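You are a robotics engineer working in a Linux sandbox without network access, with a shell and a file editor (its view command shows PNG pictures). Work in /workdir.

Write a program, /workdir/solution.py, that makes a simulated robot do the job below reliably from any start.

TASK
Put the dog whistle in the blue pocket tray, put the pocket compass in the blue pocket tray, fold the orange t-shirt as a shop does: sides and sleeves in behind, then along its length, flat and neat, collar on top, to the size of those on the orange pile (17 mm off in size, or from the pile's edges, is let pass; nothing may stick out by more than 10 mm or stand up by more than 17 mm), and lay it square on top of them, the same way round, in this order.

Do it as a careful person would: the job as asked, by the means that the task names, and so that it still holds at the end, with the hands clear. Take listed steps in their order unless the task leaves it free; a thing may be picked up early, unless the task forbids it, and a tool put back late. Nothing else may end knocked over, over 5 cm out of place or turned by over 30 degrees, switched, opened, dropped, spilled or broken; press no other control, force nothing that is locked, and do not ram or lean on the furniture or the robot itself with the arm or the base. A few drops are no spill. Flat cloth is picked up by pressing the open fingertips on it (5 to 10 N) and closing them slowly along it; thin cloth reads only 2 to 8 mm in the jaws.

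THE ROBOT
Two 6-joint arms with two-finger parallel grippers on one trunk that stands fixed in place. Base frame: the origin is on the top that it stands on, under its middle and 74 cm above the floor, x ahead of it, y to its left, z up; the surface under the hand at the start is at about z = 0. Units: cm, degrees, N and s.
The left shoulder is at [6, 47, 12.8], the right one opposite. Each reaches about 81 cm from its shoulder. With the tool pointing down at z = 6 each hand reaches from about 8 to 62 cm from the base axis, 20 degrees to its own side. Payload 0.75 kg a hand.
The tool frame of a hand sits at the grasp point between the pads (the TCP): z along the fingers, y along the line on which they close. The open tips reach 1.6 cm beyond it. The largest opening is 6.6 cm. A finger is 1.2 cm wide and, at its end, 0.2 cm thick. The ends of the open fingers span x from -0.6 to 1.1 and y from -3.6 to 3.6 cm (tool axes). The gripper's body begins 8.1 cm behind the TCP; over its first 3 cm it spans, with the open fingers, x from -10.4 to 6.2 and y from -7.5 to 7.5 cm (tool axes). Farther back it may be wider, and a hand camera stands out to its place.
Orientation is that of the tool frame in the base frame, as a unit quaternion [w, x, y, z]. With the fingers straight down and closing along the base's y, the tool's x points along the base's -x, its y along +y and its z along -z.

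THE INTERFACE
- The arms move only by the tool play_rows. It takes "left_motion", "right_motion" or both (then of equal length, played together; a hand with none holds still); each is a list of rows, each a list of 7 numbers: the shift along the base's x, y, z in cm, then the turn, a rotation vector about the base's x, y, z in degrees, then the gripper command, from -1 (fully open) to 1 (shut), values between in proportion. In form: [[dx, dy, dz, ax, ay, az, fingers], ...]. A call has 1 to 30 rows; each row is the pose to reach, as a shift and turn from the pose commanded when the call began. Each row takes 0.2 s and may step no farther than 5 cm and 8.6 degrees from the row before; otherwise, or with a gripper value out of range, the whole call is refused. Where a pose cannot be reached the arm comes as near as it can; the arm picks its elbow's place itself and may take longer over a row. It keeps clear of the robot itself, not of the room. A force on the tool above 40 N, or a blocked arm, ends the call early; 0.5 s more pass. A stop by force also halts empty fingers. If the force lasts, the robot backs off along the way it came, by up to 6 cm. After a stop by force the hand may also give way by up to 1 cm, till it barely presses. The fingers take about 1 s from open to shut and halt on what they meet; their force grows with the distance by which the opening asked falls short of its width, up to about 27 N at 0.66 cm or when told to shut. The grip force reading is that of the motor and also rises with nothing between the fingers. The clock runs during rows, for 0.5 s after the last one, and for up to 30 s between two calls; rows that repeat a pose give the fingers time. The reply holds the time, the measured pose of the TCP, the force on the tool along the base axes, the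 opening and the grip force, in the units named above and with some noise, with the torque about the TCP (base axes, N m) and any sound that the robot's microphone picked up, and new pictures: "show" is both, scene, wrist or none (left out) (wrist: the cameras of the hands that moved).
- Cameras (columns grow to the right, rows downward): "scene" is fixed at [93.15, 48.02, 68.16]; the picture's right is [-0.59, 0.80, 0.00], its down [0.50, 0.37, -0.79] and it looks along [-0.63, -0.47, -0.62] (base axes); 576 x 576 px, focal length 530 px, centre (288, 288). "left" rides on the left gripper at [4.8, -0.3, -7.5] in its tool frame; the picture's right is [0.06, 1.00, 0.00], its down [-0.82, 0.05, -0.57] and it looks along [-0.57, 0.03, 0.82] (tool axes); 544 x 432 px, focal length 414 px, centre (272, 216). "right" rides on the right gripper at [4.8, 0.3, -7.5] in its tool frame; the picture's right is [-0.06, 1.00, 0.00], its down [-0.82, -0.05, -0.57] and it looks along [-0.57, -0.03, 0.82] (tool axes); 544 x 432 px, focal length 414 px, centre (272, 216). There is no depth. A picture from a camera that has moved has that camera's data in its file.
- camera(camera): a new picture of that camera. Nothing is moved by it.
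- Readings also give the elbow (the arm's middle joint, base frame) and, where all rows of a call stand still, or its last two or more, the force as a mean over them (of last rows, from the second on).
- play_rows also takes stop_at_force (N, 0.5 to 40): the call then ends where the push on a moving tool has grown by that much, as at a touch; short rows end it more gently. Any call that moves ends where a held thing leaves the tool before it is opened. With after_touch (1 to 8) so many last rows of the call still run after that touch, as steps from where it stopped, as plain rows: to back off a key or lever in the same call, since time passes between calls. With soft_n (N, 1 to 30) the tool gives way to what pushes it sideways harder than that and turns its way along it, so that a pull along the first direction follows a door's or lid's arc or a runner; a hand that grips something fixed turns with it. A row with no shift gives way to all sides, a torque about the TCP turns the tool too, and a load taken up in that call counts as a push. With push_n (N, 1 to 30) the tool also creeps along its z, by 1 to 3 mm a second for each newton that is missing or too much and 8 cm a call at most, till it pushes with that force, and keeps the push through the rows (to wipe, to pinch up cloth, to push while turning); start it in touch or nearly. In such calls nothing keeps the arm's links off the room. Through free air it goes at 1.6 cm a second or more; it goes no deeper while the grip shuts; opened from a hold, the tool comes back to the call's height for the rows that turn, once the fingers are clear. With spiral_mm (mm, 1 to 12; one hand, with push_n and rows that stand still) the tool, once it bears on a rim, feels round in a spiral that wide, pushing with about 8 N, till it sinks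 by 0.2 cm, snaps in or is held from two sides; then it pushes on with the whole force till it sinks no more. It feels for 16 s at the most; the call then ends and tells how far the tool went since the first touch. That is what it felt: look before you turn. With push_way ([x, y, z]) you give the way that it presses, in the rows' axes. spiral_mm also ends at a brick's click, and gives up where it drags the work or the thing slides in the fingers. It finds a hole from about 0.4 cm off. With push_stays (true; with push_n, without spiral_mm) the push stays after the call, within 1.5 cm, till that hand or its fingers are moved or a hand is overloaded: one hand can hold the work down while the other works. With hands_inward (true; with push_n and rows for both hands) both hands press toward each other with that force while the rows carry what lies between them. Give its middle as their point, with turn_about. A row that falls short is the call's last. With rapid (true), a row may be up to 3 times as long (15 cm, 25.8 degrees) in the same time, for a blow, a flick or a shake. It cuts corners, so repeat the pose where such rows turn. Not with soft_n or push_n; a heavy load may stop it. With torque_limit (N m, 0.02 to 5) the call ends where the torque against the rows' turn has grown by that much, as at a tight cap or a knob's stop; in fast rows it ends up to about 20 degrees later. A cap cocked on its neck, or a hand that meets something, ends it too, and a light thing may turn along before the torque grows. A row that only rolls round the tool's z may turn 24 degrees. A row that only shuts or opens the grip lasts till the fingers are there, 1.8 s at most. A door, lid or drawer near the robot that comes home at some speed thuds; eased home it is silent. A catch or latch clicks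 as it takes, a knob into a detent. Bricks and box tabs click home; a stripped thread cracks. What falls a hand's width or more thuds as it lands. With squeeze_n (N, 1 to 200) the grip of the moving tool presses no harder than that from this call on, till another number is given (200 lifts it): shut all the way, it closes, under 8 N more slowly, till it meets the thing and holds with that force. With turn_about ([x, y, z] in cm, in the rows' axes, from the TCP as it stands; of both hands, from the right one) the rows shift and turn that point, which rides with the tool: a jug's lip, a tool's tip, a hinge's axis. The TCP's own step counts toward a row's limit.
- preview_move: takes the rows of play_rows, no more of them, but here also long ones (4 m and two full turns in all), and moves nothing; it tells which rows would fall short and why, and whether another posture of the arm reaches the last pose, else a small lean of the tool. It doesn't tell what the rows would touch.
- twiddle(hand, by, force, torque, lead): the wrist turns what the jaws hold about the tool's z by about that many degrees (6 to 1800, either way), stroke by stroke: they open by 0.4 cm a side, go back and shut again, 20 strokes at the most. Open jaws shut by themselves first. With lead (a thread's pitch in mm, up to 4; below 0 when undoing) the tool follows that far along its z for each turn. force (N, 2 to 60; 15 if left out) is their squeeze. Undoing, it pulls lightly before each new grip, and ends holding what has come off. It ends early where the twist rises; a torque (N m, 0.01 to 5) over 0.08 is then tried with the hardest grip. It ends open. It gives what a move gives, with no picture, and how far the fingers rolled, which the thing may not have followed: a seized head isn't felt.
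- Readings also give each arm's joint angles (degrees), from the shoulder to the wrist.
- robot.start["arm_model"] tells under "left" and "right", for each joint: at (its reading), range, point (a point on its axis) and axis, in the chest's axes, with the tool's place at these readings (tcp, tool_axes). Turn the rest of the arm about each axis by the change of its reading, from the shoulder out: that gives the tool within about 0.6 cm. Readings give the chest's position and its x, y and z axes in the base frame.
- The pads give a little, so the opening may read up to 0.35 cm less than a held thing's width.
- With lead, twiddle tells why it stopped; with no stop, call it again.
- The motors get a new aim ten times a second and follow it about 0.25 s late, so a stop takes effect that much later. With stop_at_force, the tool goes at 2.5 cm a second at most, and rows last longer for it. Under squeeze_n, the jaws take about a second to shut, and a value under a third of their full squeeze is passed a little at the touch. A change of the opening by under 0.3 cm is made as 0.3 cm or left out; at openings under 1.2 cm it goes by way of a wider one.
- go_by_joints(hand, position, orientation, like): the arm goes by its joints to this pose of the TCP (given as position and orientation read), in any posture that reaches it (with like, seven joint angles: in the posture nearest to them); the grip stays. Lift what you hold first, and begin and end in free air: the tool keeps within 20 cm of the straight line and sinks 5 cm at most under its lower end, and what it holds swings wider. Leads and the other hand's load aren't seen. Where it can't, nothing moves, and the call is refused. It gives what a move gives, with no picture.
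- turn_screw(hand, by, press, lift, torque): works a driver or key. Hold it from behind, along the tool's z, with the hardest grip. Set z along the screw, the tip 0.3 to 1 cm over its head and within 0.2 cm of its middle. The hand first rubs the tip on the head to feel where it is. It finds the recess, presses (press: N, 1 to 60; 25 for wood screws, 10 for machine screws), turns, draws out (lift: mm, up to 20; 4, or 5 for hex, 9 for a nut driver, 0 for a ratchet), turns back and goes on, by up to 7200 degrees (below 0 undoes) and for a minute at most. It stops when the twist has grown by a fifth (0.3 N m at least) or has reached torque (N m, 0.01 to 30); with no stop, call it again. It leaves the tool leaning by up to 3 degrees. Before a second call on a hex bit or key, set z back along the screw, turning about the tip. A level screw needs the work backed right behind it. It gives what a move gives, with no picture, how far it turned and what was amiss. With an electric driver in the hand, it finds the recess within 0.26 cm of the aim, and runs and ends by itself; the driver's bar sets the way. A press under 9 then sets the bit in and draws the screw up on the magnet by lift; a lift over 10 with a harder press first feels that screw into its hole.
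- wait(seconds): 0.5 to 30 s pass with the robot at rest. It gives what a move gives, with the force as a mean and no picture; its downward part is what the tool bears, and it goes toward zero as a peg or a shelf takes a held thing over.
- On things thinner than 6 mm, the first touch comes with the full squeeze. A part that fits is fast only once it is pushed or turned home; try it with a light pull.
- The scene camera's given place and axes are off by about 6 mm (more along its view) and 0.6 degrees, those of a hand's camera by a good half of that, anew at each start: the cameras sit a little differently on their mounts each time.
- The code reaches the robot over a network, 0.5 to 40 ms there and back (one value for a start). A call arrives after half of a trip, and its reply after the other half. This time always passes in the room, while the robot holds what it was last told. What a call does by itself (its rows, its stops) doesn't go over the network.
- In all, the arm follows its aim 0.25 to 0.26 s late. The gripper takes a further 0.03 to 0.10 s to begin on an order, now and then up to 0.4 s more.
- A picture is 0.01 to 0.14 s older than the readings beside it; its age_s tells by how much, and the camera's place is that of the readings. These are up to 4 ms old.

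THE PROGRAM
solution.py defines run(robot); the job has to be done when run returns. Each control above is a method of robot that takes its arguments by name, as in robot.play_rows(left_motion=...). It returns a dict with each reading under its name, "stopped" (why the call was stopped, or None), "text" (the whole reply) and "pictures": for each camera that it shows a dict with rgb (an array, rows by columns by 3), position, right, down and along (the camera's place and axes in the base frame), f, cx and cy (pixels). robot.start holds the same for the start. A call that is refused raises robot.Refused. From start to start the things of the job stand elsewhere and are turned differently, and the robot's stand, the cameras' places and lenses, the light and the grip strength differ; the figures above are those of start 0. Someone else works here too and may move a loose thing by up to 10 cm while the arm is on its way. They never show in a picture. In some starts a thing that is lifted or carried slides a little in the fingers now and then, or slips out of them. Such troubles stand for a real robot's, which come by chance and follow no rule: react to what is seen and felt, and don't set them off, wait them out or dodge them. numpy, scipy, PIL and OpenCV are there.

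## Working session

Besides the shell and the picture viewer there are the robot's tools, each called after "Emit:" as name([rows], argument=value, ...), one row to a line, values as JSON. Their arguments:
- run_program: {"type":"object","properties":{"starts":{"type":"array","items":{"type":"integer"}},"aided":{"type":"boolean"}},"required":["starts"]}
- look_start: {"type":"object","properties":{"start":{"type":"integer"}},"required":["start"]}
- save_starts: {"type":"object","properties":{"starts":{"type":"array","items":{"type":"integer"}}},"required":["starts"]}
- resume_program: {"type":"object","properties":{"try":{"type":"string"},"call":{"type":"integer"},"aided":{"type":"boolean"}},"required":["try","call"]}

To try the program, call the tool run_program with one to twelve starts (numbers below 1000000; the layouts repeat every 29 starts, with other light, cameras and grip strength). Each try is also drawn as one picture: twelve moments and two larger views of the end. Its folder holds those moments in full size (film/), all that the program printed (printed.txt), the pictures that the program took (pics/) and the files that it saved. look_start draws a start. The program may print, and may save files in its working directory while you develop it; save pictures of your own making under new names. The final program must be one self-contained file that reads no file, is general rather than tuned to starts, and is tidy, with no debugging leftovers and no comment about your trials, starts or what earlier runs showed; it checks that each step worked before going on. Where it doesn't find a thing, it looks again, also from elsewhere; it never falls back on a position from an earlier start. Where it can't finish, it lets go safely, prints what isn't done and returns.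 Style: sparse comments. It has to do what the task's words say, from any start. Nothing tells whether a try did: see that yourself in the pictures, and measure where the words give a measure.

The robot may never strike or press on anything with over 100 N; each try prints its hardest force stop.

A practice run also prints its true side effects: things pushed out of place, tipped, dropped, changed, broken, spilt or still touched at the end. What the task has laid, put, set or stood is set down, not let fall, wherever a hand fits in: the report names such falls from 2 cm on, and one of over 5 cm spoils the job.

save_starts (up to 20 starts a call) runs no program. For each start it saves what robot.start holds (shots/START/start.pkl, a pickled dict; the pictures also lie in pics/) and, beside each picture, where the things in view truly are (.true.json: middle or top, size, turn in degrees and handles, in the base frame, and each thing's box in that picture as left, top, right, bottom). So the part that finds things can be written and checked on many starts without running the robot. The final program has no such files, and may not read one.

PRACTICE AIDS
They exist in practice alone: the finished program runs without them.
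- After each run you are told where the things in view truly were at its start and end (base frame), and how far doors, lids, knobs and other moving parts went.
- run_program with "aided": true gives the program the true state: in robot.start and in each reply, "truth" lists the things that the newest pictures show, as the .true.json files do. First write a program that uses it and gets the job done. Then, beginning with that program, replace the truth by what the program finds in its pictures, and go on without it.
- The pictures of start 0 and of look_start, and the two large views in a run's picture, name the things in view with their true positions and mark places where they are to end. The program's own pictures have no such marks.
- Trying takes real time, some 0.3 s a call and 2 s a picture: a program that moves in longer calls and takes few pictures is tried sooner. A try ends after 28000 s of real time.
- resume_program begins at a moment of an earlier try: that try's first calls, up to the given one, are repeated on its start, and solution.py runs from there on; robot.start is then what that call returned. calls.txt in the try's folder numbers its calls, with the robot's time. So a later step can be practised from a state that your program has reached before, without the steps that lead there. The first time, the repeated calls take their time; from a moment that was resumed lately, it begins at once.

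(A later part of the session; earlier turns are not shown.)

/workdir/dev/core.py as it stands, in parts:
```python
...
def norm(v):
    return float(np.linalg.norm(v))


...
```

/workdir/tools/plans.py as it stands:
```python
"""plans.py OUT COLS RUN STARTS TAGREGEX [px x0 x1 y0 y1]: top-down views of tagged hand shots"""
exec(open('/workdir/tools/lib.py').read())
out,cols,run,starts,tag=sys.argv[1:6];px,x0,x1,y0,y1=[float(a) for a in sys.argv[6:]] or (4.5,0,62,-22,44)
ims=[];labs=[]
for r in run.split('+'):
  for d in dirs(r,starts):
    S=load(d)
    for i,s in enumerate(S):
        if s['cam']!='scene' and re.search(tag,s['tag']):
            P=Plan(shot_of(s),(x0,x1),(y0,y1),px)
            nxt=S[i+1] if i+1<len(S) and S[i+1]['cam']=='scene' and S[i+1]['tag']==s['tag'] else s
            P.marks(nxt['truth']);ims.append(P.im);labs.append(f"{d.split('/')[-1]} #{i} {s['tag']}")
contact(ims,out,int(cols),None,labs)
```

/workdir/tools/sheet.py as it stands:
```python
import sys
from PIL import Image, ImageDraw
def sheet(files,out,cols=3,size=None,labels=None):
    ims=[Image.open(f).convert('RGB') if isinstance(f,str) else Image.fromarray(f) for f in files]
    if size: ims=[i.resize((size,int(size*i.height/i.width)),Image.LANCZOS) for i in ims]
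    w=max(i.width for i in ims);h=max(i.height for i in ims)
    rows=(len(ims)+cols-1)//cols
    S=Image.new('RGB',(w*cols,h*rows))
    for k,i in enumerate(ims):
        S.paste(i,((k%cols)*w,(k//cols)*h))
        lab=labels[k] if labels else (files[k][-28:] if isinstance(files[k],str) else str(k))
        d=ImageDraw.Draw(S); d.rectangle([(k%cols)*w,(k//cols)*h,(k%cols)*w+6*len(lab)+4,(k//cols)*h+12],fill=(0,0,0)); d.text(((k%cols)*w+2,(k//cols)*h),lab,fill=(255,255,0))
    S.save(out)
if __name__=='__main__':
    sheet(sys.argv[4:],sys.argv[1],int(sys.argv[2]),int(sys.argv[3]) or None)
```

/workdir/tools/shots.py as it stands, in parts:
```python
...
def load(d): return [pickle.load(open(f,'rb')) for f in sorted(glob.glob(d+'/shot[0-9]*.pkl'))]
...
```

```bash
cd /workdir; for k in 21 26 16 10 0 5 25 22 3; do echo "## $k"; grep '^\*\|^taut\|MISHAP\|^side' runs/012_start$k/log.txt | grep -v Site | cut -c1-110; done
```

```text
## 21
* sheet area 347.4375 cut 0 ink 0 lie [24.6 29. ] 350 match 0.22
* shake [46.7 31. ]
taut 39.8 41.2 49 True
* sheet area 1278.9375 cut 0 ink 8.0 lie [10.8 10.9] 3 match 0.52
side 1 depth 47 turn -93
taut 28.5 30.0 32 True
* sheet area 1367.0625 cut 0 ink 18.9375 lie [29.2 28.6] 262 match 0.6
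side -1 depth 37.5 turn 8
taut 33.1 35.0 38 True
* sheet area 1141.25 cut 0 ink 0 lie [22.9 32.2] 273 match 0.58
side -1 depth 37.5 turn -3
taut 33.4 36.2 38 True
* sheet area 1169.3125 cut 0 ink 15.4375 lie [22.4 33.2] 279 match 0.56
side -1 depth 47 turn -9
taut 27.5 32.0 32 True
* sheet area 1217.5625 cut 0 ink 0 lie [32.8 23.6] 245 match 0.41
* shake [ 5.1 21.6]
taut 42.0 42.3 49 True
* sheet area 1028.25 cut 0 ink 0 lie [45.8 27.7] 221 match 0.57
side -1 depth 37.5 turn 49
taut 34.5 38.3 38 False
* sheet area 1167.4375 cut 0 ink 16.125 lie [21.  34.9] 279 match 0.56
* far fold
* strip Box(centre=array([36.2, 10.2]), axis=array([-0.,  1.]), size=array([43.7, 21.3])) 809.0625
* packet Box(centre=array([31.7, -0.4]), axis=array([-0.,  1.]), size=array([28., 26.])) 598.4375
## 26
* sheet area 345.25 cut 0 ink 0 lie [25.3 34.5] 352 match 0.21
* shake [47.2 37.6]
taut 40.5 42.3 49 True
* sheet area 1340.5 cut 0 ink 5.125 lie [ 9.9 13.9] 2 match 0.67
side 1 depth 37.5 turn -92
taut 33.7 36.3 38 True
* sheet area 1309.0625 cut 0 ink 28.0625 lie [23.7 35.6] 280 match 0.63
* far fold
* strip Box(centre=array([35.7, 12.5]), axis=array([0.1, 1. ]), size=array([43.2, 21.7])) 814.9375
* packet Box(centre=array([31.6,  0.6]), axis=array([0., 1.]), size=array([25.5, 23.8])) 522.0
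## 16
* sheet area 344.75 cut 0 ink 0 lie [31.3 30.2] 352 match 0.22
* shake [34.6 27.6]
taut 30.8 31.4 49 True
* sheet area 720.0625 cut 0 ink 7.9375 lie [10.3 29.1] 297 match 0.38
side -1 depth 47 turn -27
taut 25.3 26.9 32 True
* sheet area 1236.375 cut 0 ink 0 lie [32.3 25.2] 260 match 0.56
side 1 depth 37.5 turn 10
taut 29.6 30.7 38 True
* sheet area 1134.3125 cut 0 ink 0 lie [23.9 27.3] 281 match 0.43
side -1 depth 37.5 turn -11
taut 34.5 36.0 38 True
* sheet area 1156.875 cut 1 ink 15.0625 lie [24.6 33.9] 272 match 0.5
* far fold
## 10
* sheet area 347.6875 cut 0 ink 0 lie [19.7 28.8] 343 match 0.22
* shake [42.  27.8]
taut 41.2 42.6 49 True
* sheet area 913.875 cut 0 ink 0 lie [43.6 28.4] 220 match 0.47
side -1 depth 37.5 turn 50
taut 33.9 36.7 38 True
* sheet area 1068.375 cut 0 ink 4.875 lie [20.6 32.8] 280 match 0.38
side -1 depth 37.5 turn -10
taut 34.3 38.6 38 False
* sheet area 1176.125 cut 0 ink 0 lie [21.6 34.5] 276 match 0.57
side -1 depth 37.5 turn -6
taut 34.5 38.1 38 True
* sheet area 1135.0625 cut 0 ink 13.625 lie [22.1 33.6] 276 match 0.47
* far fold
taut 36.1 36.9 38 True
* strip Box(centre=array([36.2,  9.6]), axis=array([-0.,  1.]), size=array([44. , 19.8])) 797.0625
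* packet Box(centre=array([30.5, -2.8]), axis=array([0.1, 1. ]), size=array([27.2, 26.4])) 566.5625
## 0
* sheet area 346.125 cut 0 ink 0 lie [30.9 26.2] 354 match 0.21
* shake [52.7 28.8]
taut 33.0 33.8 49 True
* sheet area 1233.3125 cut 0 ink 9.9375 lie [8.7 8.5] 5 match 0.56
side 1 depth 37.5 turn -95
taut 28.7 32.5 38 True
* sheet area 1231.4375 cut 0 ink 19.1875 lie [23.  29.4] 278 match 0.52
side -1 depth 47 turn -8
taut 28.5 31.0 32 True
* sheet area 1315.1875 cut 0 ink 0 lie [29.7 27.4] 255 match 0.65
side -1 depth 37.5 turn 15
taut 32.5 34.9 38 True
* sheet area 1179.5 cut 0 ink 13.5 lie [24.5 32.8] 276 match 0.62
* far fold
* strip Box(centre=array([35.9, 10.9]), axis=array([0., 1.]), size=array([44.9, 21.6])) 823.9375
* packet Box(centre=array([30.9, -1.1]), axis=array([0.3, 1. ]), size=array([29.8, 25.3])) 588.625
## 5
* sheet area 357.4375 cut 0 ink 0 lie [28.8 33.4] 334 match 0.21
* shake [50.2 28.2]
taut 42.0 43.0 49 True
* sheet area 897.0625 cut 0 ink 0 lie [42.9 32.1] 224 match 0.5
side -1 depth 37.5 turn 46
taut 34.0 34.8 38 True
* sheet area 1074.0 cut 1 ink 12.9375 lie [22.7 34.3] 276 match 0.38
side -1 depth 37.5 turn -6
taut 34.4 36.7 38 True
* sheet area 1153.4375 cut 0 ink 0 lie [24.4 33.6] 272 match 0.62
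side -1 depth 37.5 turn -2
taut 34.1 38.0 38 True
* sheet area 1173.625 cut 0 ink 18.625 lie [22.4 35.4] 280 match 0.58
* far fold
* strip Box(centre=array([36.9, 10.8]), axis=array([0., 1.]), size=array([44.1, 21.3])) 825.5625
* packet Box(centre=array([32.1, -1.3]), axis=array([-0.,  1.]), size=array([28.2, 24.5])) 575.9375
## 25
* sheet area 343.1875 cut 0 ink 0 lie [19.8 30.2] 339 match 0.21
* shake [42.1 27.9]
taut 37.7 42.5 49 True
* sheet area 955.25 cut 0 ink 0 lie [ 4.  14.1] 5 match 0.47
side 1 depth 47 turn -95
* MISHAP the arms would meet
## 22
* sheet area 341.625 cut 0 ink 0 lie [25.4 22. ] 344 match 0.21
* shake [47.6 21.4]
taut 30.5 31.2 49 True
* sheet area 790.9375 cut 0 ink 0 lie [50.3 25.5] 214 match 0.36
side -1 depth 47 turn 56
taut 28.5 32.2 32 False
* sheet area 1043.6875 cut 0 ink 15.6875 lie [25.5 32.1] 259 match 0.31
side -1 depth 47 turn 11
taut 23.3 24.3 32 True
* sheet area 1124.0625 cut 0 ink 0 lie [29.5 24.7] 258 match 0.38
side 1 depth 37.5 turn 12
taut 27.8 29.3 38 True
* sheet area 1039.1875 cut 0 ink 0 lie [21.5 26.3] 281 match 0.33
side -1 depth 37.5 turn -11
taut 32.6 35.1 38 True
* sheet area 1045.5 cut 0 ink 4.5625 lie [19.3 32.7] 278 match 0.52
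* shake [17.1 31. ]
taut 36.7 39.4 49 True
* sheet area 808.3125 cut 0 ink 14.5 lie [14.9 33.6] 296 match 0.27
* shake [32.1 32.8]
taut 38.3 38.6 49 True
* sheet area 556.875 cut 0 ink 0 lie [21.1 33. ] 253 match 0.32
side -1 depth 37.5 turn 17
taut 32.3 33.7 38 True
* sheet area 495.1875 cut 0 ink 0.6875 lie [-12.6   4.3] 5 match 0.26
* shake [29.7 -6.4]
taut 31.5 32.4 49 True
## 3
* sheet area 356.625 cut 0 ink 0 lie [28.4  4.1] 3 match 0.21
* shake [49.5 10.3]
taut 42.0 44.3 49 True
* sheet area 915.5 cut 0 ink 0 lie [41.8 25.5] 218 match 0.54
side -1 depth 37.5 turn 52
taut 33.1 35.9 38 True
* sheet area 1008.9375 cut 1 ink 4.125 lie [21.1 33.8] 276 match 0.35
side -1 depth 37.5 turn -6
taut 32.6 33.6 38 True
* sheet area 1035.6875 cut 0 ink 0 lie [24.7 32.5] 269 match 0.48
side -1 depth 37.5 turn 1
taut 32.2 33.4 38 True
* sheet area 1017.375 cut 0 ink 13.375 lie [22.1 32.9] 278 match 0.33
* far fold
taut 34.8 35.6 38 True
* strip Box(centre=array([36.9,  9.7]), axis=array([-0.,  1.]), size=array([41.2, 18.6])) 624.0625
* packet Box(centre=array([32.4, -3.4]), axis=array([1. , 0.1]), size=array([26.7, 19.2])) 434.0
```

```bash
cd /workdir; export OMP_NUM_THREADS=1; python tools/plans.py view/a.png 7 012 21,26,0,5 'flat[1-9]|far|near|packet' 3.6 0 62 -22 44 && python -c "
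from PIL import Image; print(Image.open('view/a.png').size)"
```

```text
(1666, 1792)
```

View /workdir/view/a.png

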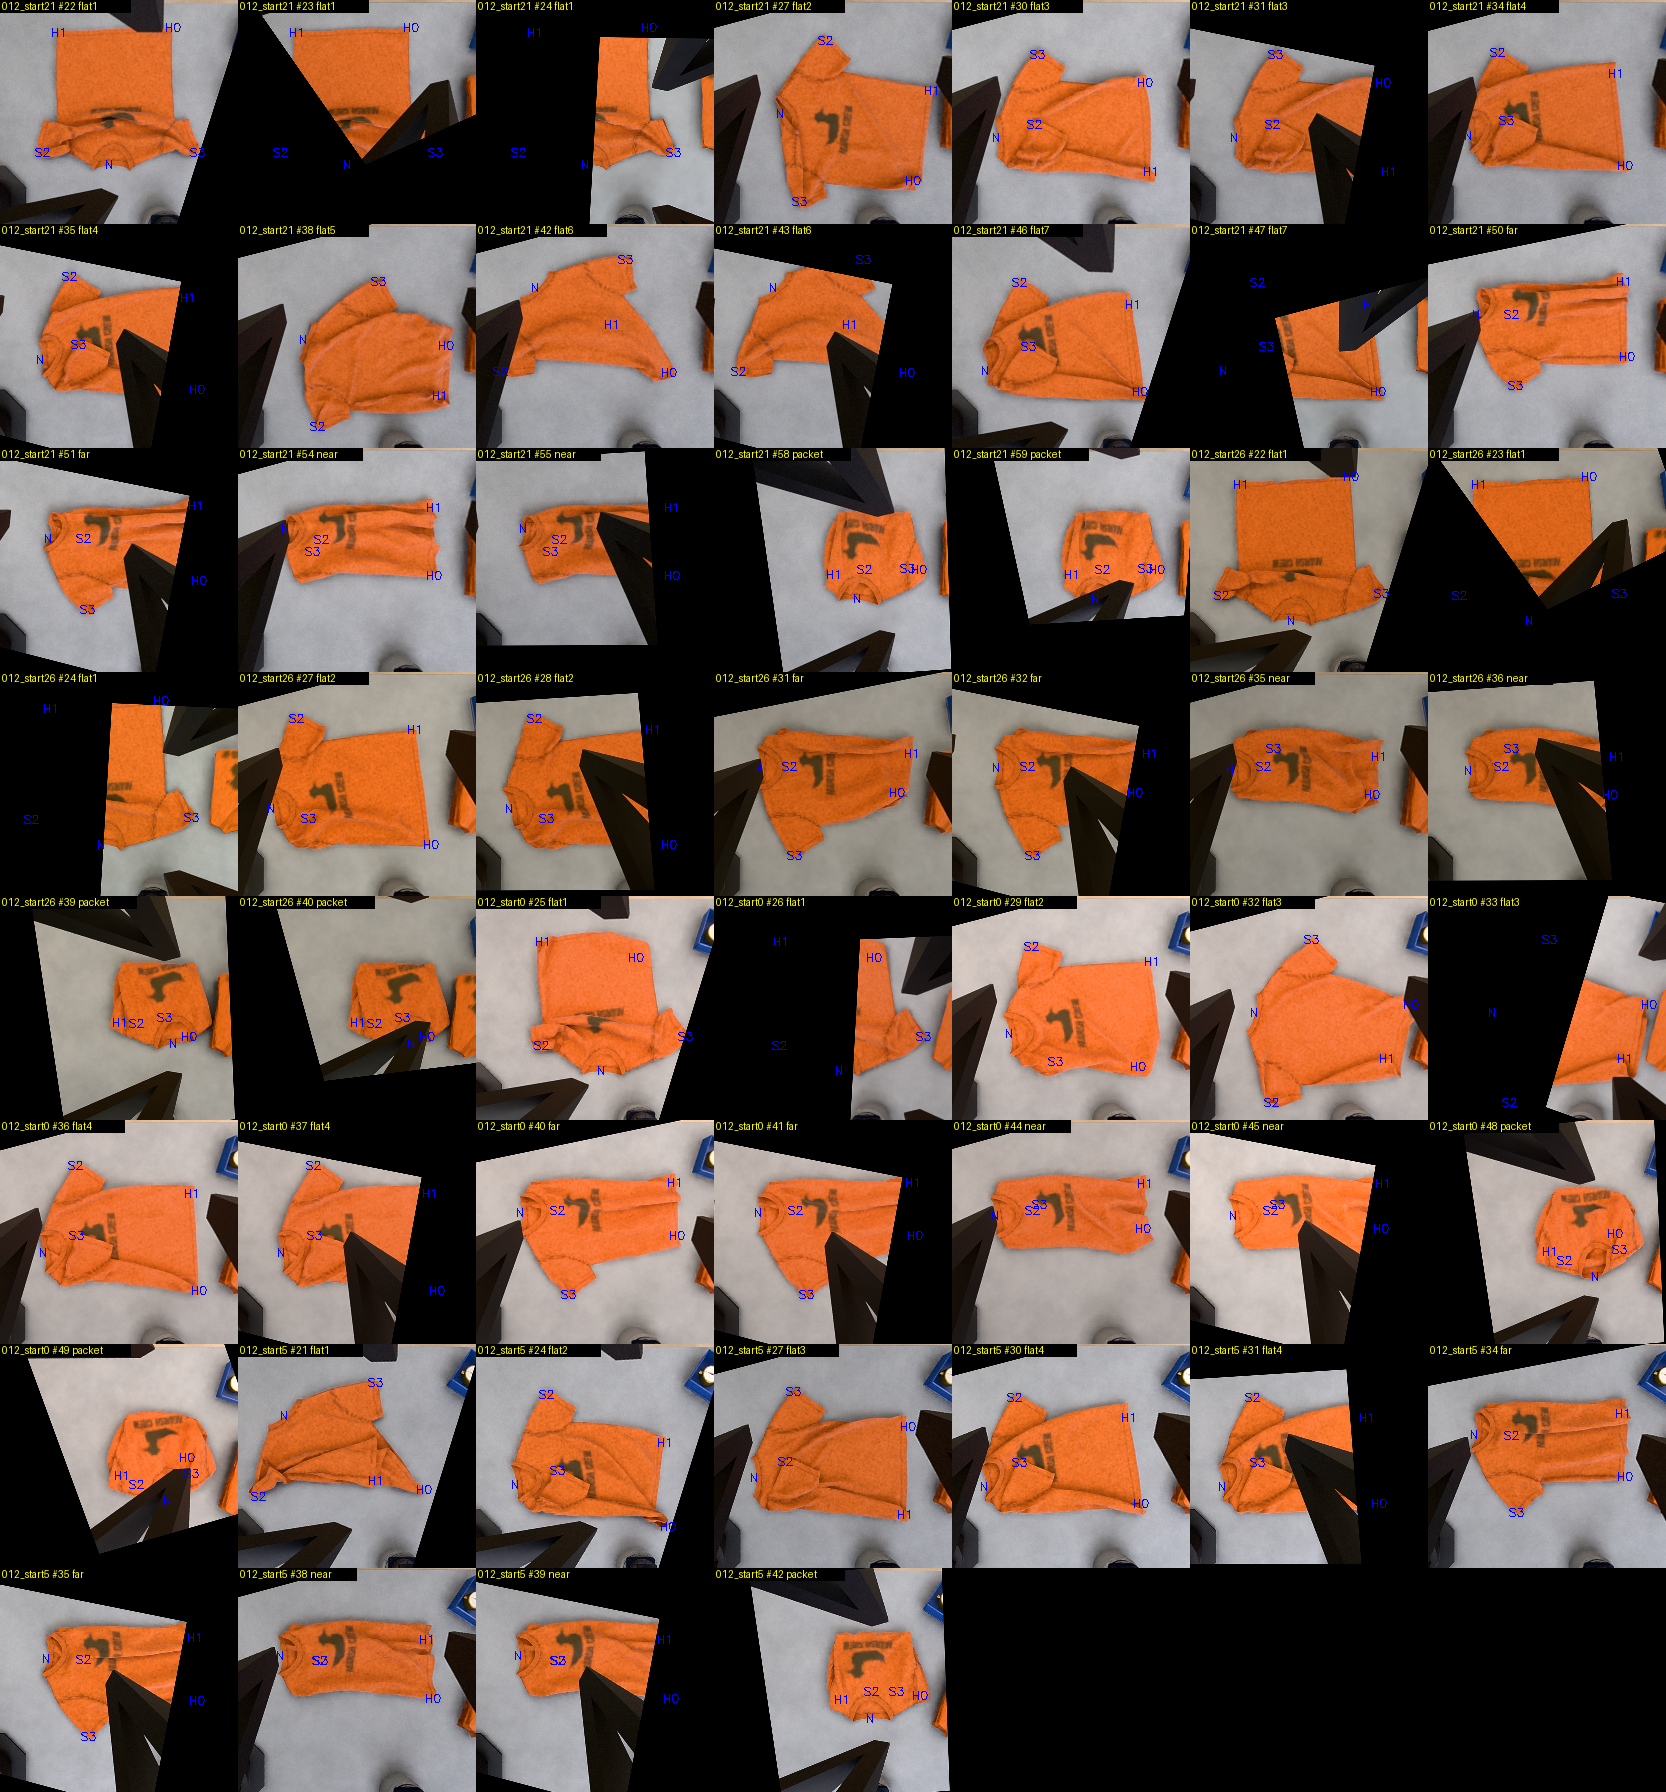

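```bash
cd /workdir; export OMP_NUM_THREADS=1; grep 'shot' runs/012_start26/log.txt | awk '{printf "%s:%s:%s ",$2,$3,$4}'; echo; python tools/shots.py view/a.png 4 440 012 26,5 scene 'hang|far|near|packet' ; python tools/plans.py view/b.png 4 012 26,0 'far|near' 8 14 60 -18 40
```

```text
0:left:cal 1:right:cal 2:left:cal 3:right:cal 4:left:cal 5:right:cal 6:left:cal 7:right:cal 8:scene:cal 9:left:cal 10:right:cal 11:right:stow 12:right:stow 13:right:stow 14:right:stow 15:right:stow 16:right:stow 17:left:flat0 18:left:flat0 19:scene:flat0 20:right:bundle 21:scene:hang 22:left:flat1 23:left:flat1 24:right:flat1 25:scene:flat1 26:scene:hang 27:left:flat2 28:left:flat2 29:scene:flat2 30:scene:hang 31:left:far 32:left:far 33:scene:far 34:scene:hang 35:left:near 36:left:near 37:scene:near 38:scene:hang 39:left:packet 40:left:packet 41:scene:packet 
```

View /workdir/view/a.png

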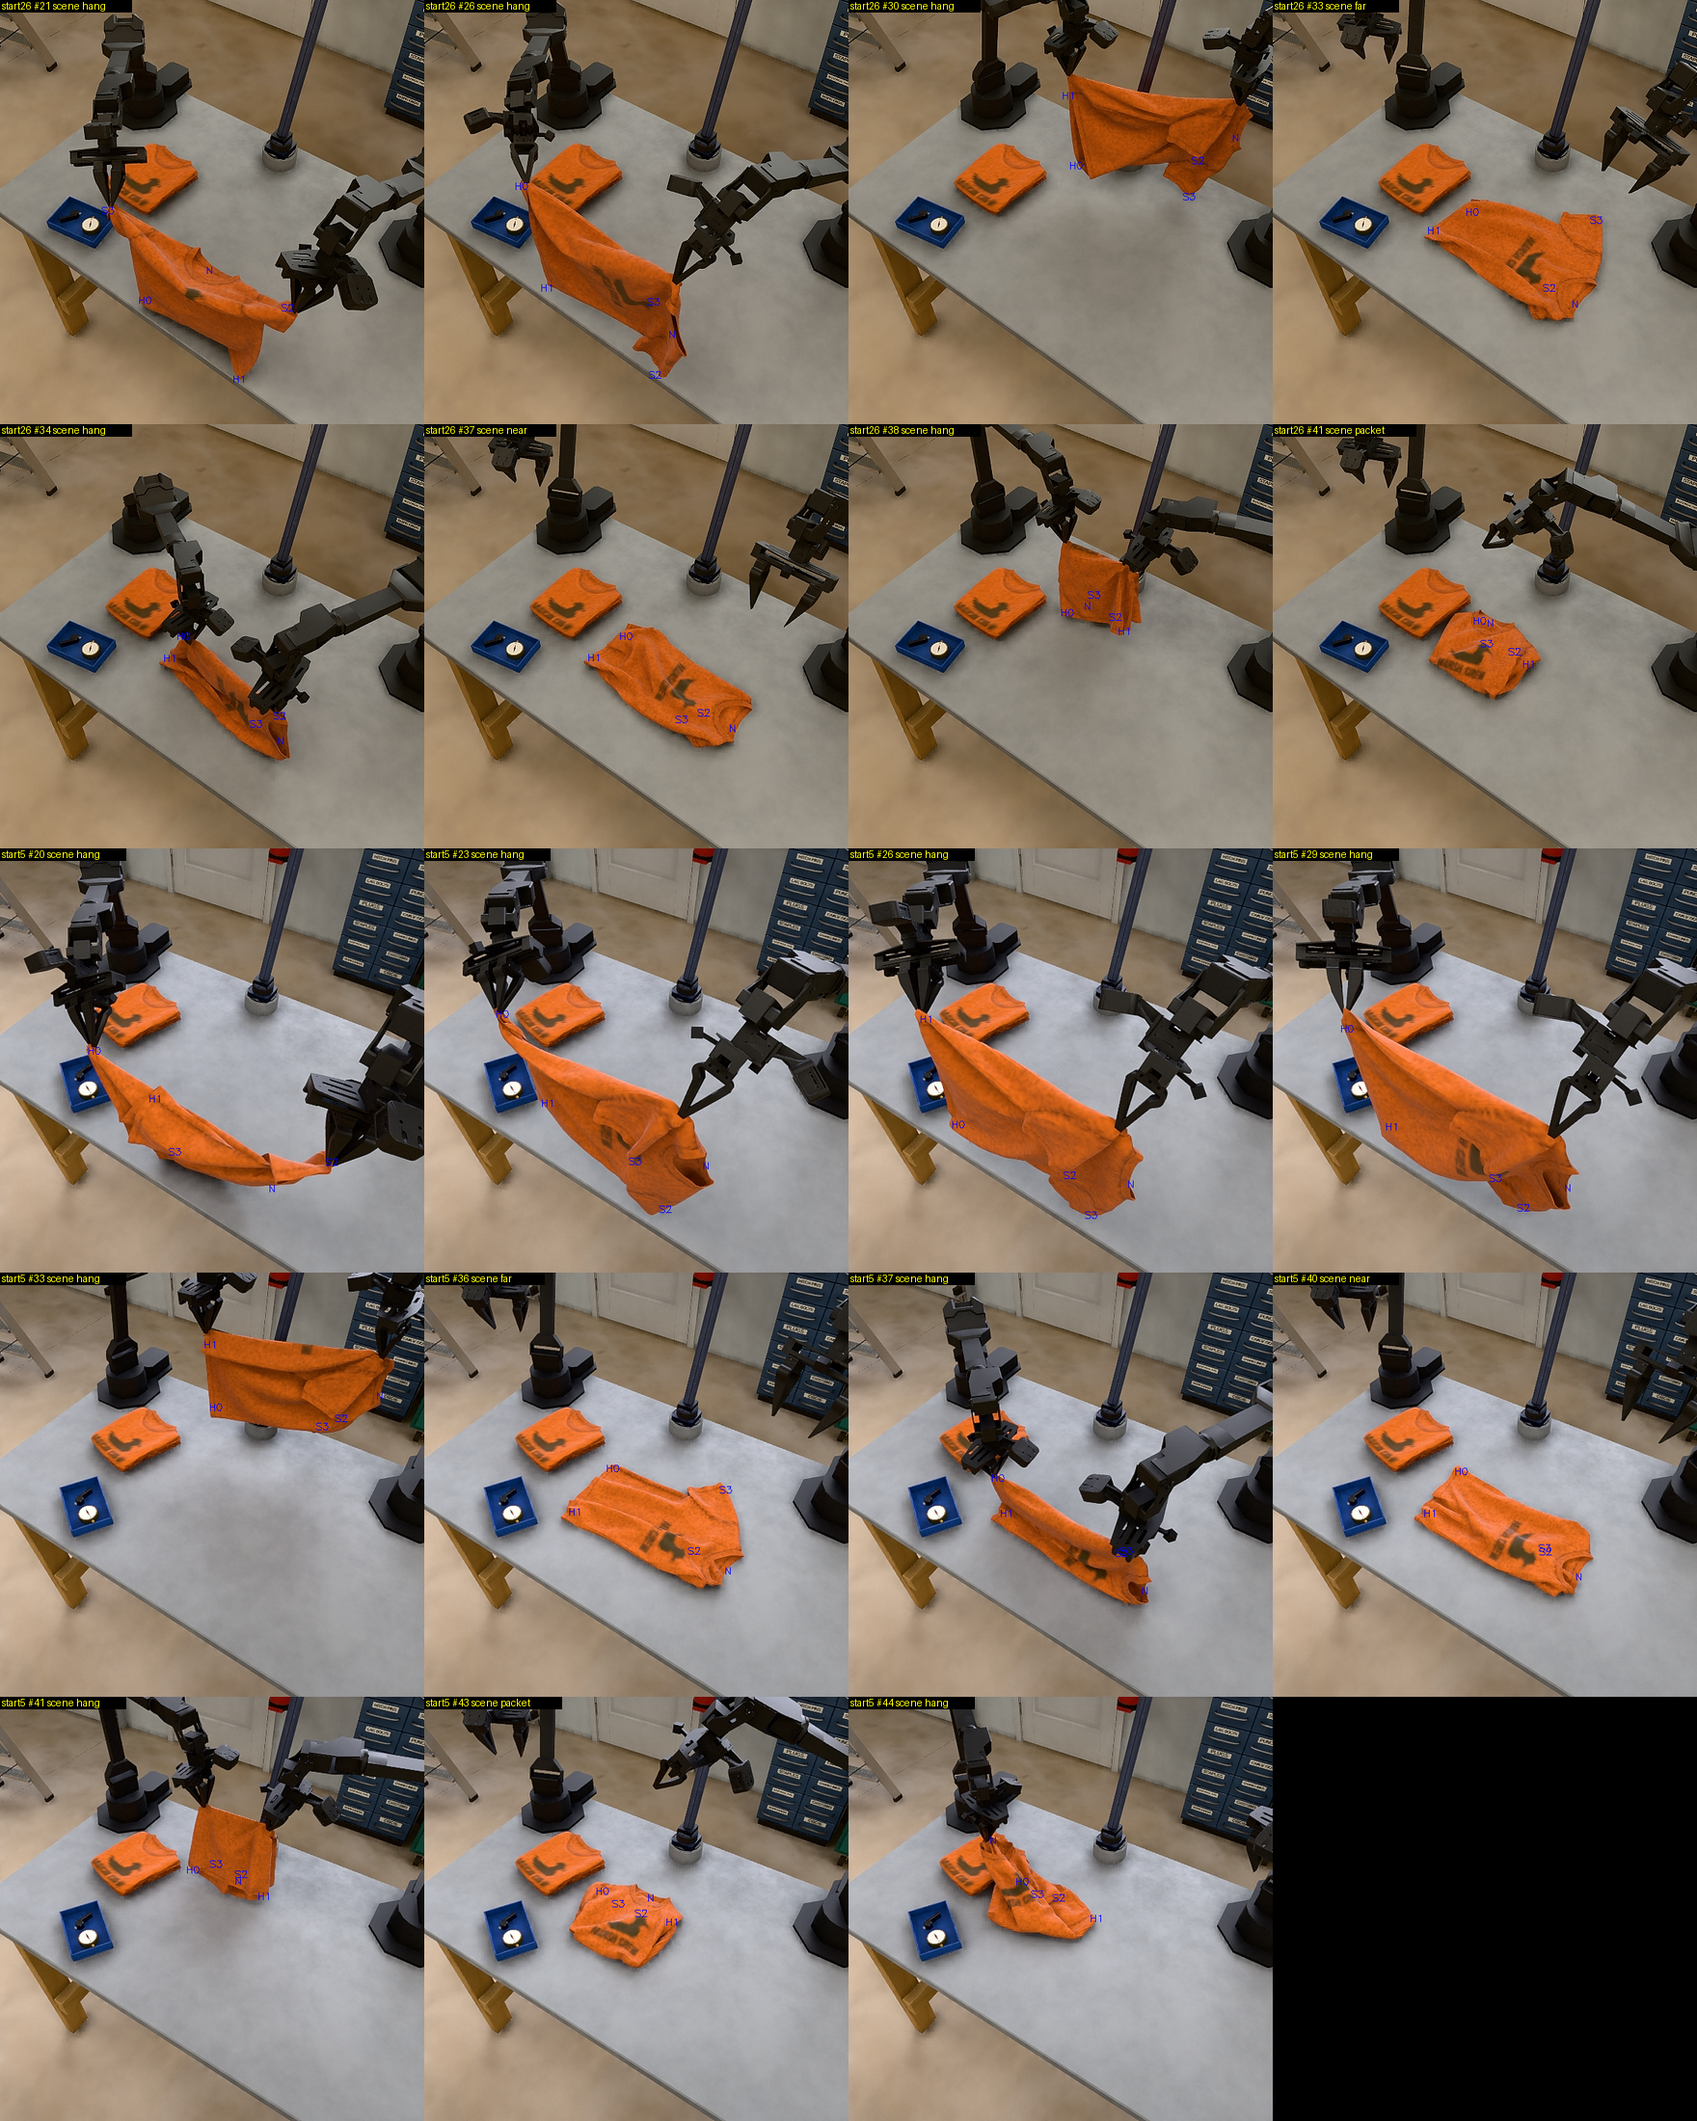

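View /workdir/view/b.png

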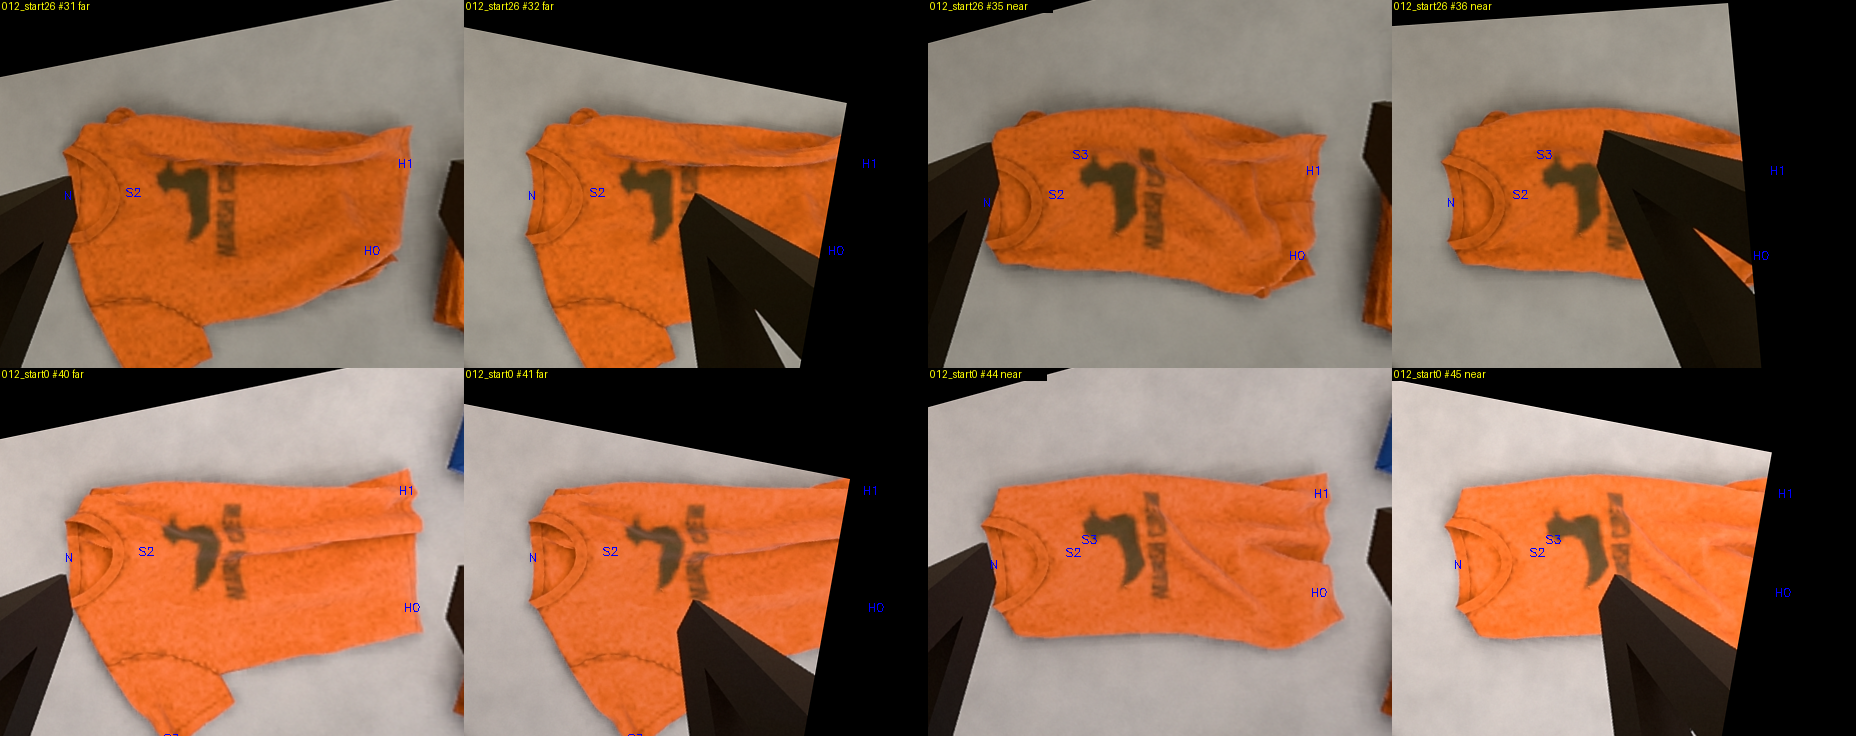

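```bash
cd /workdir
python - <<'EOF'
import json,numpy as np
for k in range(29):
    T=[]
    for c in ('scene','right','left'):
        try: T+=json.load(open(f'shots/{k}/pics/000_{c}.true.json'))['things']
        except Exception as e: pass
    P=sorted([t for t in T if t['name'].startswith('folded')],key=lambda t:-t['centre'][2])
    R=[t for t in T if t['name']=='pocket tray']
    S=[t for t in T if t['name']=='orange t-shirt']
    if not P: print(k,'no pile'); continue
    p=np.array(P[0]['centre'][:2]);a=np.radians(P[0]['yaw']-90);ax=np.array([np.cos(a),np.sin(a)]);lf=np.array([-ax[1],ax[0]])
    c1=p-11.45*ax+9.45*lf;c2=p+11.45*ax+9.45*lf
    d=lambda q:round(np.linalg.norm(q-(6,47)))
    print(k,'pile',p,round(np.degrees(a)),'Lnear',c1.round(),d(c1),'Lfar',c2.round(),d(c2),'tray',R and R[0]['centre'][:2],R and R[0]['yaw'],'heap',S and S[0]['centre'][:2])
print(P[0]);print(R[0])
EOF
```

```text
0 pile [ 24.2 -27.4] -13 Lnear [ 15. -16.] 63 Lfar [ 37. -21.] 75 tray [51.2, -25.1] 71.0 heap [43.9, 33.8]
1 pile [ 32.8 -49.3] 5 Lnear [ 21. -41.] 89 Lfar [ 43. -39.] 94 tray [] [] heap [32.9, 16.7]
2 pile [ 29.3 -32.2] -16 Lnear [ 21. -20.] 69 Lfar [ 43. -26.] 82 tray [52.4, -31.8] 72.0 heap [38.9, 38.3]
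3 pile [ 31.7 -48. ] 11 Lnear [ 19. -41.] 89 Lfar [ 41. -37.] 91 tray [53.2, -45.6] 96.0 heap [39.5, 13.8]
4 pile [ 30.5 -39.7] -24 Lnear [ 24. -26.] 76 Lfar [ 45. -36.] 91 tray [] [] heap [38.7, 21.7]
5 pile [ 24.8 -27.7] -15 Lnear [ 16. -16.] 63 Lfar [ 38. -22.] 76 tray [51.0, -23.0] 57.0 heap [43.4, 36.5]
6 pile [ 23.9 -28.1] -20 Lnear [ 16. -15.] 63 Lfar [ 38. -23.] 77 tray [46.1, -23.2] 100.0 heap [44.0, 38.2]
7 pile [ 31.5 -28.2] -30 Lnear [ 26. -14.] 65 Lfar [ 46. -26.] 83 tray [53.6, -26.5] 82.0 heap [38.7, 33.3]
8 pile [ 30.8 -31.4] -16 Lnear [ 22. -19.] 68 Lfar [ 44. -25.] 82 tray [52.2, -31.5] 90.0 heap [39.7, 38.6]
9 pile [ 23.  -27.2] -18 Lnear [ 15. -15.] 62 Lfar [ 37. -22.] 75 tray [49.6, -25.1] 113.0 heap [33.4, 36.7]
10 pile [ 24.  -28.4] -11 Lnear [ 15. -17.] 65 Lfar [ 37. -21.] 75 tray [49.0, -30.8] 106.0 heap [33.2, 35.2]
11 pile [ 27.7 -24.9] 12 Lnear [ 15. -18.] 66 Lfar [ 37. -13.] 68 tray [49.3, -26.6] 106.0 heap [36.6, 30.8]
12 pile [ 15.2 -27.9] -24 Lnear [  9. -15.] 62 Lfar [ 30. -24.] 75 tray [40.6, -25.3] 122.0 heap [31.7, 31.6]
13 pile [  6.3 -24. ] -5 Lnear [ -4. -14.] 61 Lfar [ 19. -16.] 64 tray [28.1, -37.1] 85.0 heap [26.8, 31.5]
14 pile [ 16.5 -22.5] -17 Lnear [  8. -10.] 57 Lfar [ 30. -17.] 68 tray [40.1, -37.0] 120.0 heap [34.6, 36.1]
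15 pile [ 30.6 -31.2] 12 Lnear [ 17. -24.] 72 Lfar [ 40. -20.] 75 tray [53.5, -27.2] 98.0 heap [37.4, 24.2]
16 pile [ 22.  -25.6] -4 Lnear [ 11. -15.] 63 Lfar [ 34. -17.] 70 tray [49.5, -31.9] 78.0 heap [44.4, 37.9]
17 no pile
18 pile [ 30.7 -37.2] 12 Lnear [ 18. -30.] 78 Lfar [ 40. -26.] 80 tray [53.0, -31.9] 92.0 heap [37.9, 30.6]
19 pile [ 29.5 -28. ] 30 Lnear [ 15. -26.] 73 Lfar [ 35. -14.] 67 tray [] [] heap [33.5, 33.7]
20 pile [ 21. -23.] -14 Lnear [ 12. -11.] 58 Lfar [ 34. -17.] 70 tray [46.7, -29.7] 60.0 heap [40.5, 31.8]
21 pile [ 31.1 -27. ] 3 Lnear [ 19. -18.] 66 Lfar [ 42. -17.] 73 tray [51.6, -28.5] 73.0 heap [38.0, 36.8]
22 pile [ 30.1 -26.9] 13 Lnear [ 17. -20.] 68 Lfar [ 39. -15.] 70 tray [51.2, -29.9] 88.0 heap [39.4, 28.1]
23 pile [ 11.2 -21.4] 18 Lnear [ -3. -16.] 64 Lfar [19. -9.] 57 tray [36.6, -21.3] 102.0 heap [31.4, 35.8]
24 pile [ 31.5 -52.4] -3 Lnear [ 21. -42.] 91 Lfar [ 43. -44.] 98 tray [52.6, -47.9] 76.0 heap [39.6, 18.3]
25 pile [ 29.8 -26.2] 13 Lnear [ 17. -20.] 67 Lfar [ 39. -14.] 70 tray [52.1, -32.1] 89.0 heap [34.7, 35.2]
26 pile [ 28.7 -23.6] -3 Lnear [ 18. -14.] 62 Lfar [ 41. -15.] 71 tray [51.5, -28.7] 99.0 heap [38.0, 42.4]
27 pile [ 22.5 -27.1] 22 Lnear [  8. -23.] 70 Lfar [ 30. -14.] 65 tray [47.3, -33.3] 95.0 heap [34.2, 22.5]
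28 pile [ 31.2 -45. ] -2 Lnear [ 20. -35.] 83 Lfar [ 43. -36.] 91 tray [52.1, -44.9] 84.0 heap [33.4, 15.6]
{'name': 'folded orange t-shirt', 'centre': [31.2, -45.0, 3.1], 'size': [18.9, 22.9, 2.1], 'yaw': 88.0, 'tilt': 0, 'foot_top_z': [2.1, 4.2], 'box': [97, 264, 207, 336]}
{'name': 'pocket tray', 'centre': [52.1, -44.9, 1.4], 'size': [15.0, 10.0, 2.8], 'yaw': 84.0, 'tilt': 0, 'foot_top_z': [0.0, 2.8], 'box': [56, 336, 151, 402]}
```

```bash
cd /workdir; for k in 21 26 0 5 10; do grep -B3 '^taut' runs/012_start$k/log.txt | grep -v '^--' | sed 's/tr=\[[^]]*\]//g; s/ r=[0-9]*//' | cut -c1-170 | head -12; echo; done; grep -A12 '^== packet' runs/012_start26/log.txt | tail -5 | cut -c1-170; grep -B8 Traceback runs/012_start26/log.txt | cut -c1-170
```

```text
 t=132.6 move l p=[57.  32.  33.7] e=[-0.2 -0.1  0.4]  F=[-15.   5. -11.] w=0.24 | r p=[56.8 -9.4 32.5] e=[-0.2 -0.6 -0.4]  F=[-12. -10.  -9.] w=0.21
 t=134.0 move l p=[57.3 32.8 33.8] e=[0. 0. 0.]  F=[ 9. -2.  7.] w=0.24
   STOP stopped in row 1 (left hand): the force on the tool changed by as much as was asked; the commanded pose now lies on the row's line, as far along as the tool got
taut 39.8 41.2 49 True
 t=163.4 move l p=[58.5 21.  47.6] e=[-0.1  0.3  0.2]  F=[-14.   5. -10.] w=0.24 | r p=[57.  -9.8 45.8] e=[ 0.  -0.4 -1.6]  F=[ 1.  1. -6.] w=0.21
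 t=164.8 move l p=[58.7 21.7 47.6] e=[0. 0. 0.]  F=[-11.   6. -12.] w=0.24
   STOP stopped in row 2 (left hand): the force on the tool changed by as much as was asked; the commanded pose now lies on the row's line, as far along as the tool got
taut 28.5 30.0 32 True
 t=185.9 move l p=[58.7 25.8 38.7] e=[-0.2  0.4  0.1]  F=[-14.   4.  -9.] w=0.32 | r p=[56.6 -9.3 37.8] e=[-0.1 -0.4 -0.3]  F=[-12. -10.  -8.] w=0.24
 t=187.4 move l p=[59.2 26.9 38.6] e=[0. 0. 0.]  F=[ -9.   3. -10.] w=0.32
   STOP stopped in row 2 (left hand): the force on the tool changed by as much as was asked; the commanded pose now lies on the row's line, as far along as the tool got
taut 33.1 35.0 38 True

 t=133.3 move l p=[57.1 35.9 33.5] e=[-0.2 -0.1  0.1]  F=[-16.   4. -13.] w=0.24 | r p=[57.2 -6.1 31.4] e=[ 0.3 -0.5 -1.4]  F=[ 0.  1. -5.] w=0.26
 t=134.9 move l p=[57.2 37.1 33.5] e=[0. 0. 0.]  F=[-14.   3. -10.] w=0.24
   STOP stopped in row 2 (left hand): the force on the tool changed by as much as was asked; the commanded pose now lies on the row's line, as far along as the tool got
taut 40.5 42.3 49 True
 t=167.5 move l p=[58.8 27.5 38.8] e=[-0.2  0.2  0.2]  F=[-17.   5. -14.] w=0.37 | r p=[56.6 -8.1 36.5] e=[ 0.  -0.5 -1.6]  F=[-0.  1. -5.] w=0.2
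 t=169.2 move l p=[59.3 29.3 38.7] e=[0. 0. 0.]  F=[ 5. -1.  5.] w=0.37
   STOP stopped in row 2 (left hand): the force on the tool changed by as much as was asked; the commanded pose now lies on the row's line, as far along as the tool got
taut 33.7 36.3 38 True

 t=161.4 move l p=[57.1 26.4 33.7] e=[-0.1 -0.1  0.4]  F=[-15.   5. -11.] w=0.25 | r p=[56.3 -8.  30.8] e=[-0.6 -0.4 -2. ]  F=[-0. -0. -7.] w=0.3
 t=162.7 move l p=[57.3 26.8 33.4] e=[0. 0. 0.]  F=[-10.   5.  -8.] w=0.25
   STOP stopped in row 1 (left hand): the force on the tool changed by as much as was asked; the commanded pose now lies on the row's line, as far along as the tool got
taut 33.0 33.8 49 True
 t=191.9 move l p=[58.4 21.5 38. ] e=[-0.2  0.3 -0.4]  F=[-15.   6. -11.] w=0.38 | r p=[56.4 -9.3 36. ] e=[-0.2 -0.4 -2.2]  F=[ 1.  0. -6.] w=0.28
 t=194.2 move l p=[58.9 24.3 38.2] e=[0. 0. 0.]  F=[-7.  3. -6.] w=0.38
   STOP stopped in row 3 (left hand): the force on the tool changed by as much as was asked; the commanded pose now lies on the row's line, as far along as the tool got
taut 28.7 32.5 38 True
 t=215.8 move l p=[58.1 21.1 47.7] e=[-0.5  0.5  0.3]  F=[-14.   4. -11.] w=0.28 | r p=[ 57.2 -10.2  47.1] e=[ 0.2 -0.8 -0.3]  F=[-12. -10. -10.] w=0.25
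 t=217.4 move l p=[58.7 22.3 47.2] e=[0. 0. 0.]  F=[-9.  4. -9.] w=0.28
   STOP stopped in row 2 (left hand): the force on the tool changed by as much as was asked; the commanded pose now lies on the row's line, as far along as the tool got
taut 28.5 31.0 32 True

 t=128.0 move l p=[57.1 37.  33.8] e=[-0.2 -0.3  0.4]  F=[-15.   3. -12.] w=0.23 | r p=[56.9 -6.2 31.4] e=[-0.  -0.4 -1.4]  F=[-4. -3. -6.] w=0.23
 t=129.4 move l p=[57.3 37.7 33.8] e=[0. 0. 0.]  F=[-6.  1. -6.] w=0.23
   STOP stopped in row 1 (left hand): the force on the tool changed by as much as was asked; the commanded pose now lies on the row's line, as far along as the tool got
taut 42.0 43.0 49 True
 t=153.4 move l p=[58.6 27.7 39.3] e=[-0.5  0.2  0.7]  F=[-9.  3. -9.] w=0.3 | r p=[56.3 -8.2 37.9] e=[-0.4 -0.4 -0.2]  F=[-13. -11.  -8.] w=0.3
 t=154.5 move l p=[58.8 27.9 39.2] e=[0. 0. 0.]  F=[-5.  2. -5.] w=0.3
   STOP stopped in row 1 (left hand): the force on the tool changed by as much as was asked; the commanded pose now lies on the row's line, as far along as the tool got
taut 34.0 34.8 38 True
 t=179.8 move l p=[58.8 27.9 38.9] e=[-0.3  0.   0.4]  F=[-15.   5. -12.] w=0.38 | r p=[56.9 -8.5 38. ] e=[ 0.2 -0.7 -0.2]  F=[-15. -11.  -9.] w=0.27
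 t=181.4 move l p=[59.2 29.4 38.8] e=[0. 0. 0.]  F=[-2.  3. -2.] w=0.38
   STOP stopped in row 2 (left hand): the force on the tool changed by as much as was asked; the commanded pose now lies on the row's line, as far along as the tool got
taut 34.4 36.7 38 True

 t=145.8 move l p=[57.4 33.2 33.7] e=[ 0.1 -0.2  0.3]  F=[-14.   5. -11.] w=0.26 | r p=[56.8 -9.6 31.5] e=[-0.1 -0.8 -1.4]  F=[-5. -4. -7.] w=0.22
 t=147.3 move l p=[57.5 33.9 33.7] e=[0. 0. 0.]  F=[-12.   4. -11.] w=0.26
   STOP stopped in row 1 (left hand): the force on the tool changed by as much as was asked; the commanded pose now lies on the row's line, as far along as the tool got
taut 41.2 42.6 49 True
 t=176.8 move l p=[59.  26.4 38.7] e=[-0.1  0.1  0.2]  F=[-0. -1. -4.] w=0.29 | r p=[56.3 -9.3 37.7] e=[-0.3 -0.4 -0.4]  F=[-14. -10.  -9.] w=0.26
 t=178.8 move l p=[59.4 28.6 38.7] e=[0. 0. 0.]  F=[2. 1. 3.] w=0.29
   STOP stopped in row 2 (left hand): the force on the tool changed by as much as was asked; the commanded pose now lies on the row's line, as far along as the tool got
taut 33.9 36.7 38 True
 t=204.2 push l p=[32.5 29.6  1.8] e=[0. 0. 0.]  F=[-1. -0. 10.] w=0.38 | r p=[36.3 -7.5  1.6] e=[0. 0. 0.]  F=[ 4.  6. 10.] w=0.26
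 t=207.3 move l p=[58.6 27.  38.6] e=[-0.5  0.3  0. ]  F=[-14.   4.  -9.] w=0.35 | r p=[56.5 -9.4 38.2] e=[-0.1 -0.6  0. ]  F=[-15.  -9. -10.] w=0.26
 t=209.3 move l p=[59.4 30.3 39.1] e=[0.  0.  0.5]  F=[-9.  2. -9.] w=0.35
taut 34.3 38.6 38 False

 t=257.9 r=1557 move l p=[23.6 41.7 32.3] e=[-0.4 -0.3  0.3] tr=[ 1.2 -1.2 -2.5] F=[ 7. -3.  8.] w=6.56
 t=261.3 r=1565 move r p=[32.9 11.   4. ] e=[ 0.1 -0.1 -0.3] tr=[-0.1  1.1  3.7] F=[ -7. -19.  -0.] w=3.55
 t=263.4 r=1587 push r p=[33.1 11.2  2.2] e=[0. 0. 0.] tr=[-0.1  1.1  3.7] F=[ 3.  5. 11.] w=0.0
Traceback (most recent call last):
  File "solution.py", line 1327, in run
 t=254.4 r=1551 move l p=[30.3  2.2 38.7] e=[0.1 0.3 0.1] tr=[ 1.  -1.3 -2.4] F=[ -8.  12. -12.] w=6.56 | r p=[ 23.8 -40.1  32.4] e=[-0.2 -0.1  0.4] tr=[-0.1  1.1  3.7] F
* packet Box(centre=array([31.6,  0.6]), axis=array([0., 1.]), size=array([25.5, 23.8])) 522.0
 t=257.9 r=1557 move l p=[23.6 41.7 32.3] e=[-0.4 -0.3  0.3] tr=[ 1.2 -1.2 -2.5] F=[ 7. -3.  8.] w=6.56
 t=261.3 r=1565 move r p=[32.9 11.   4. ] e=[ 0.1 -0.1 -0.3] tr=[-0.1  1.1  3.7] F=[ -7. -19.  -0.] w=3.55
 t=263.4 r=1587 push r p=[33.1 11.2  2.2] e=[0. 0. 0.] tr=[-0.1  1.1  3.7] F=[ 3.  5. 11.] w=0.0
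Traceback (most recent call last):
```

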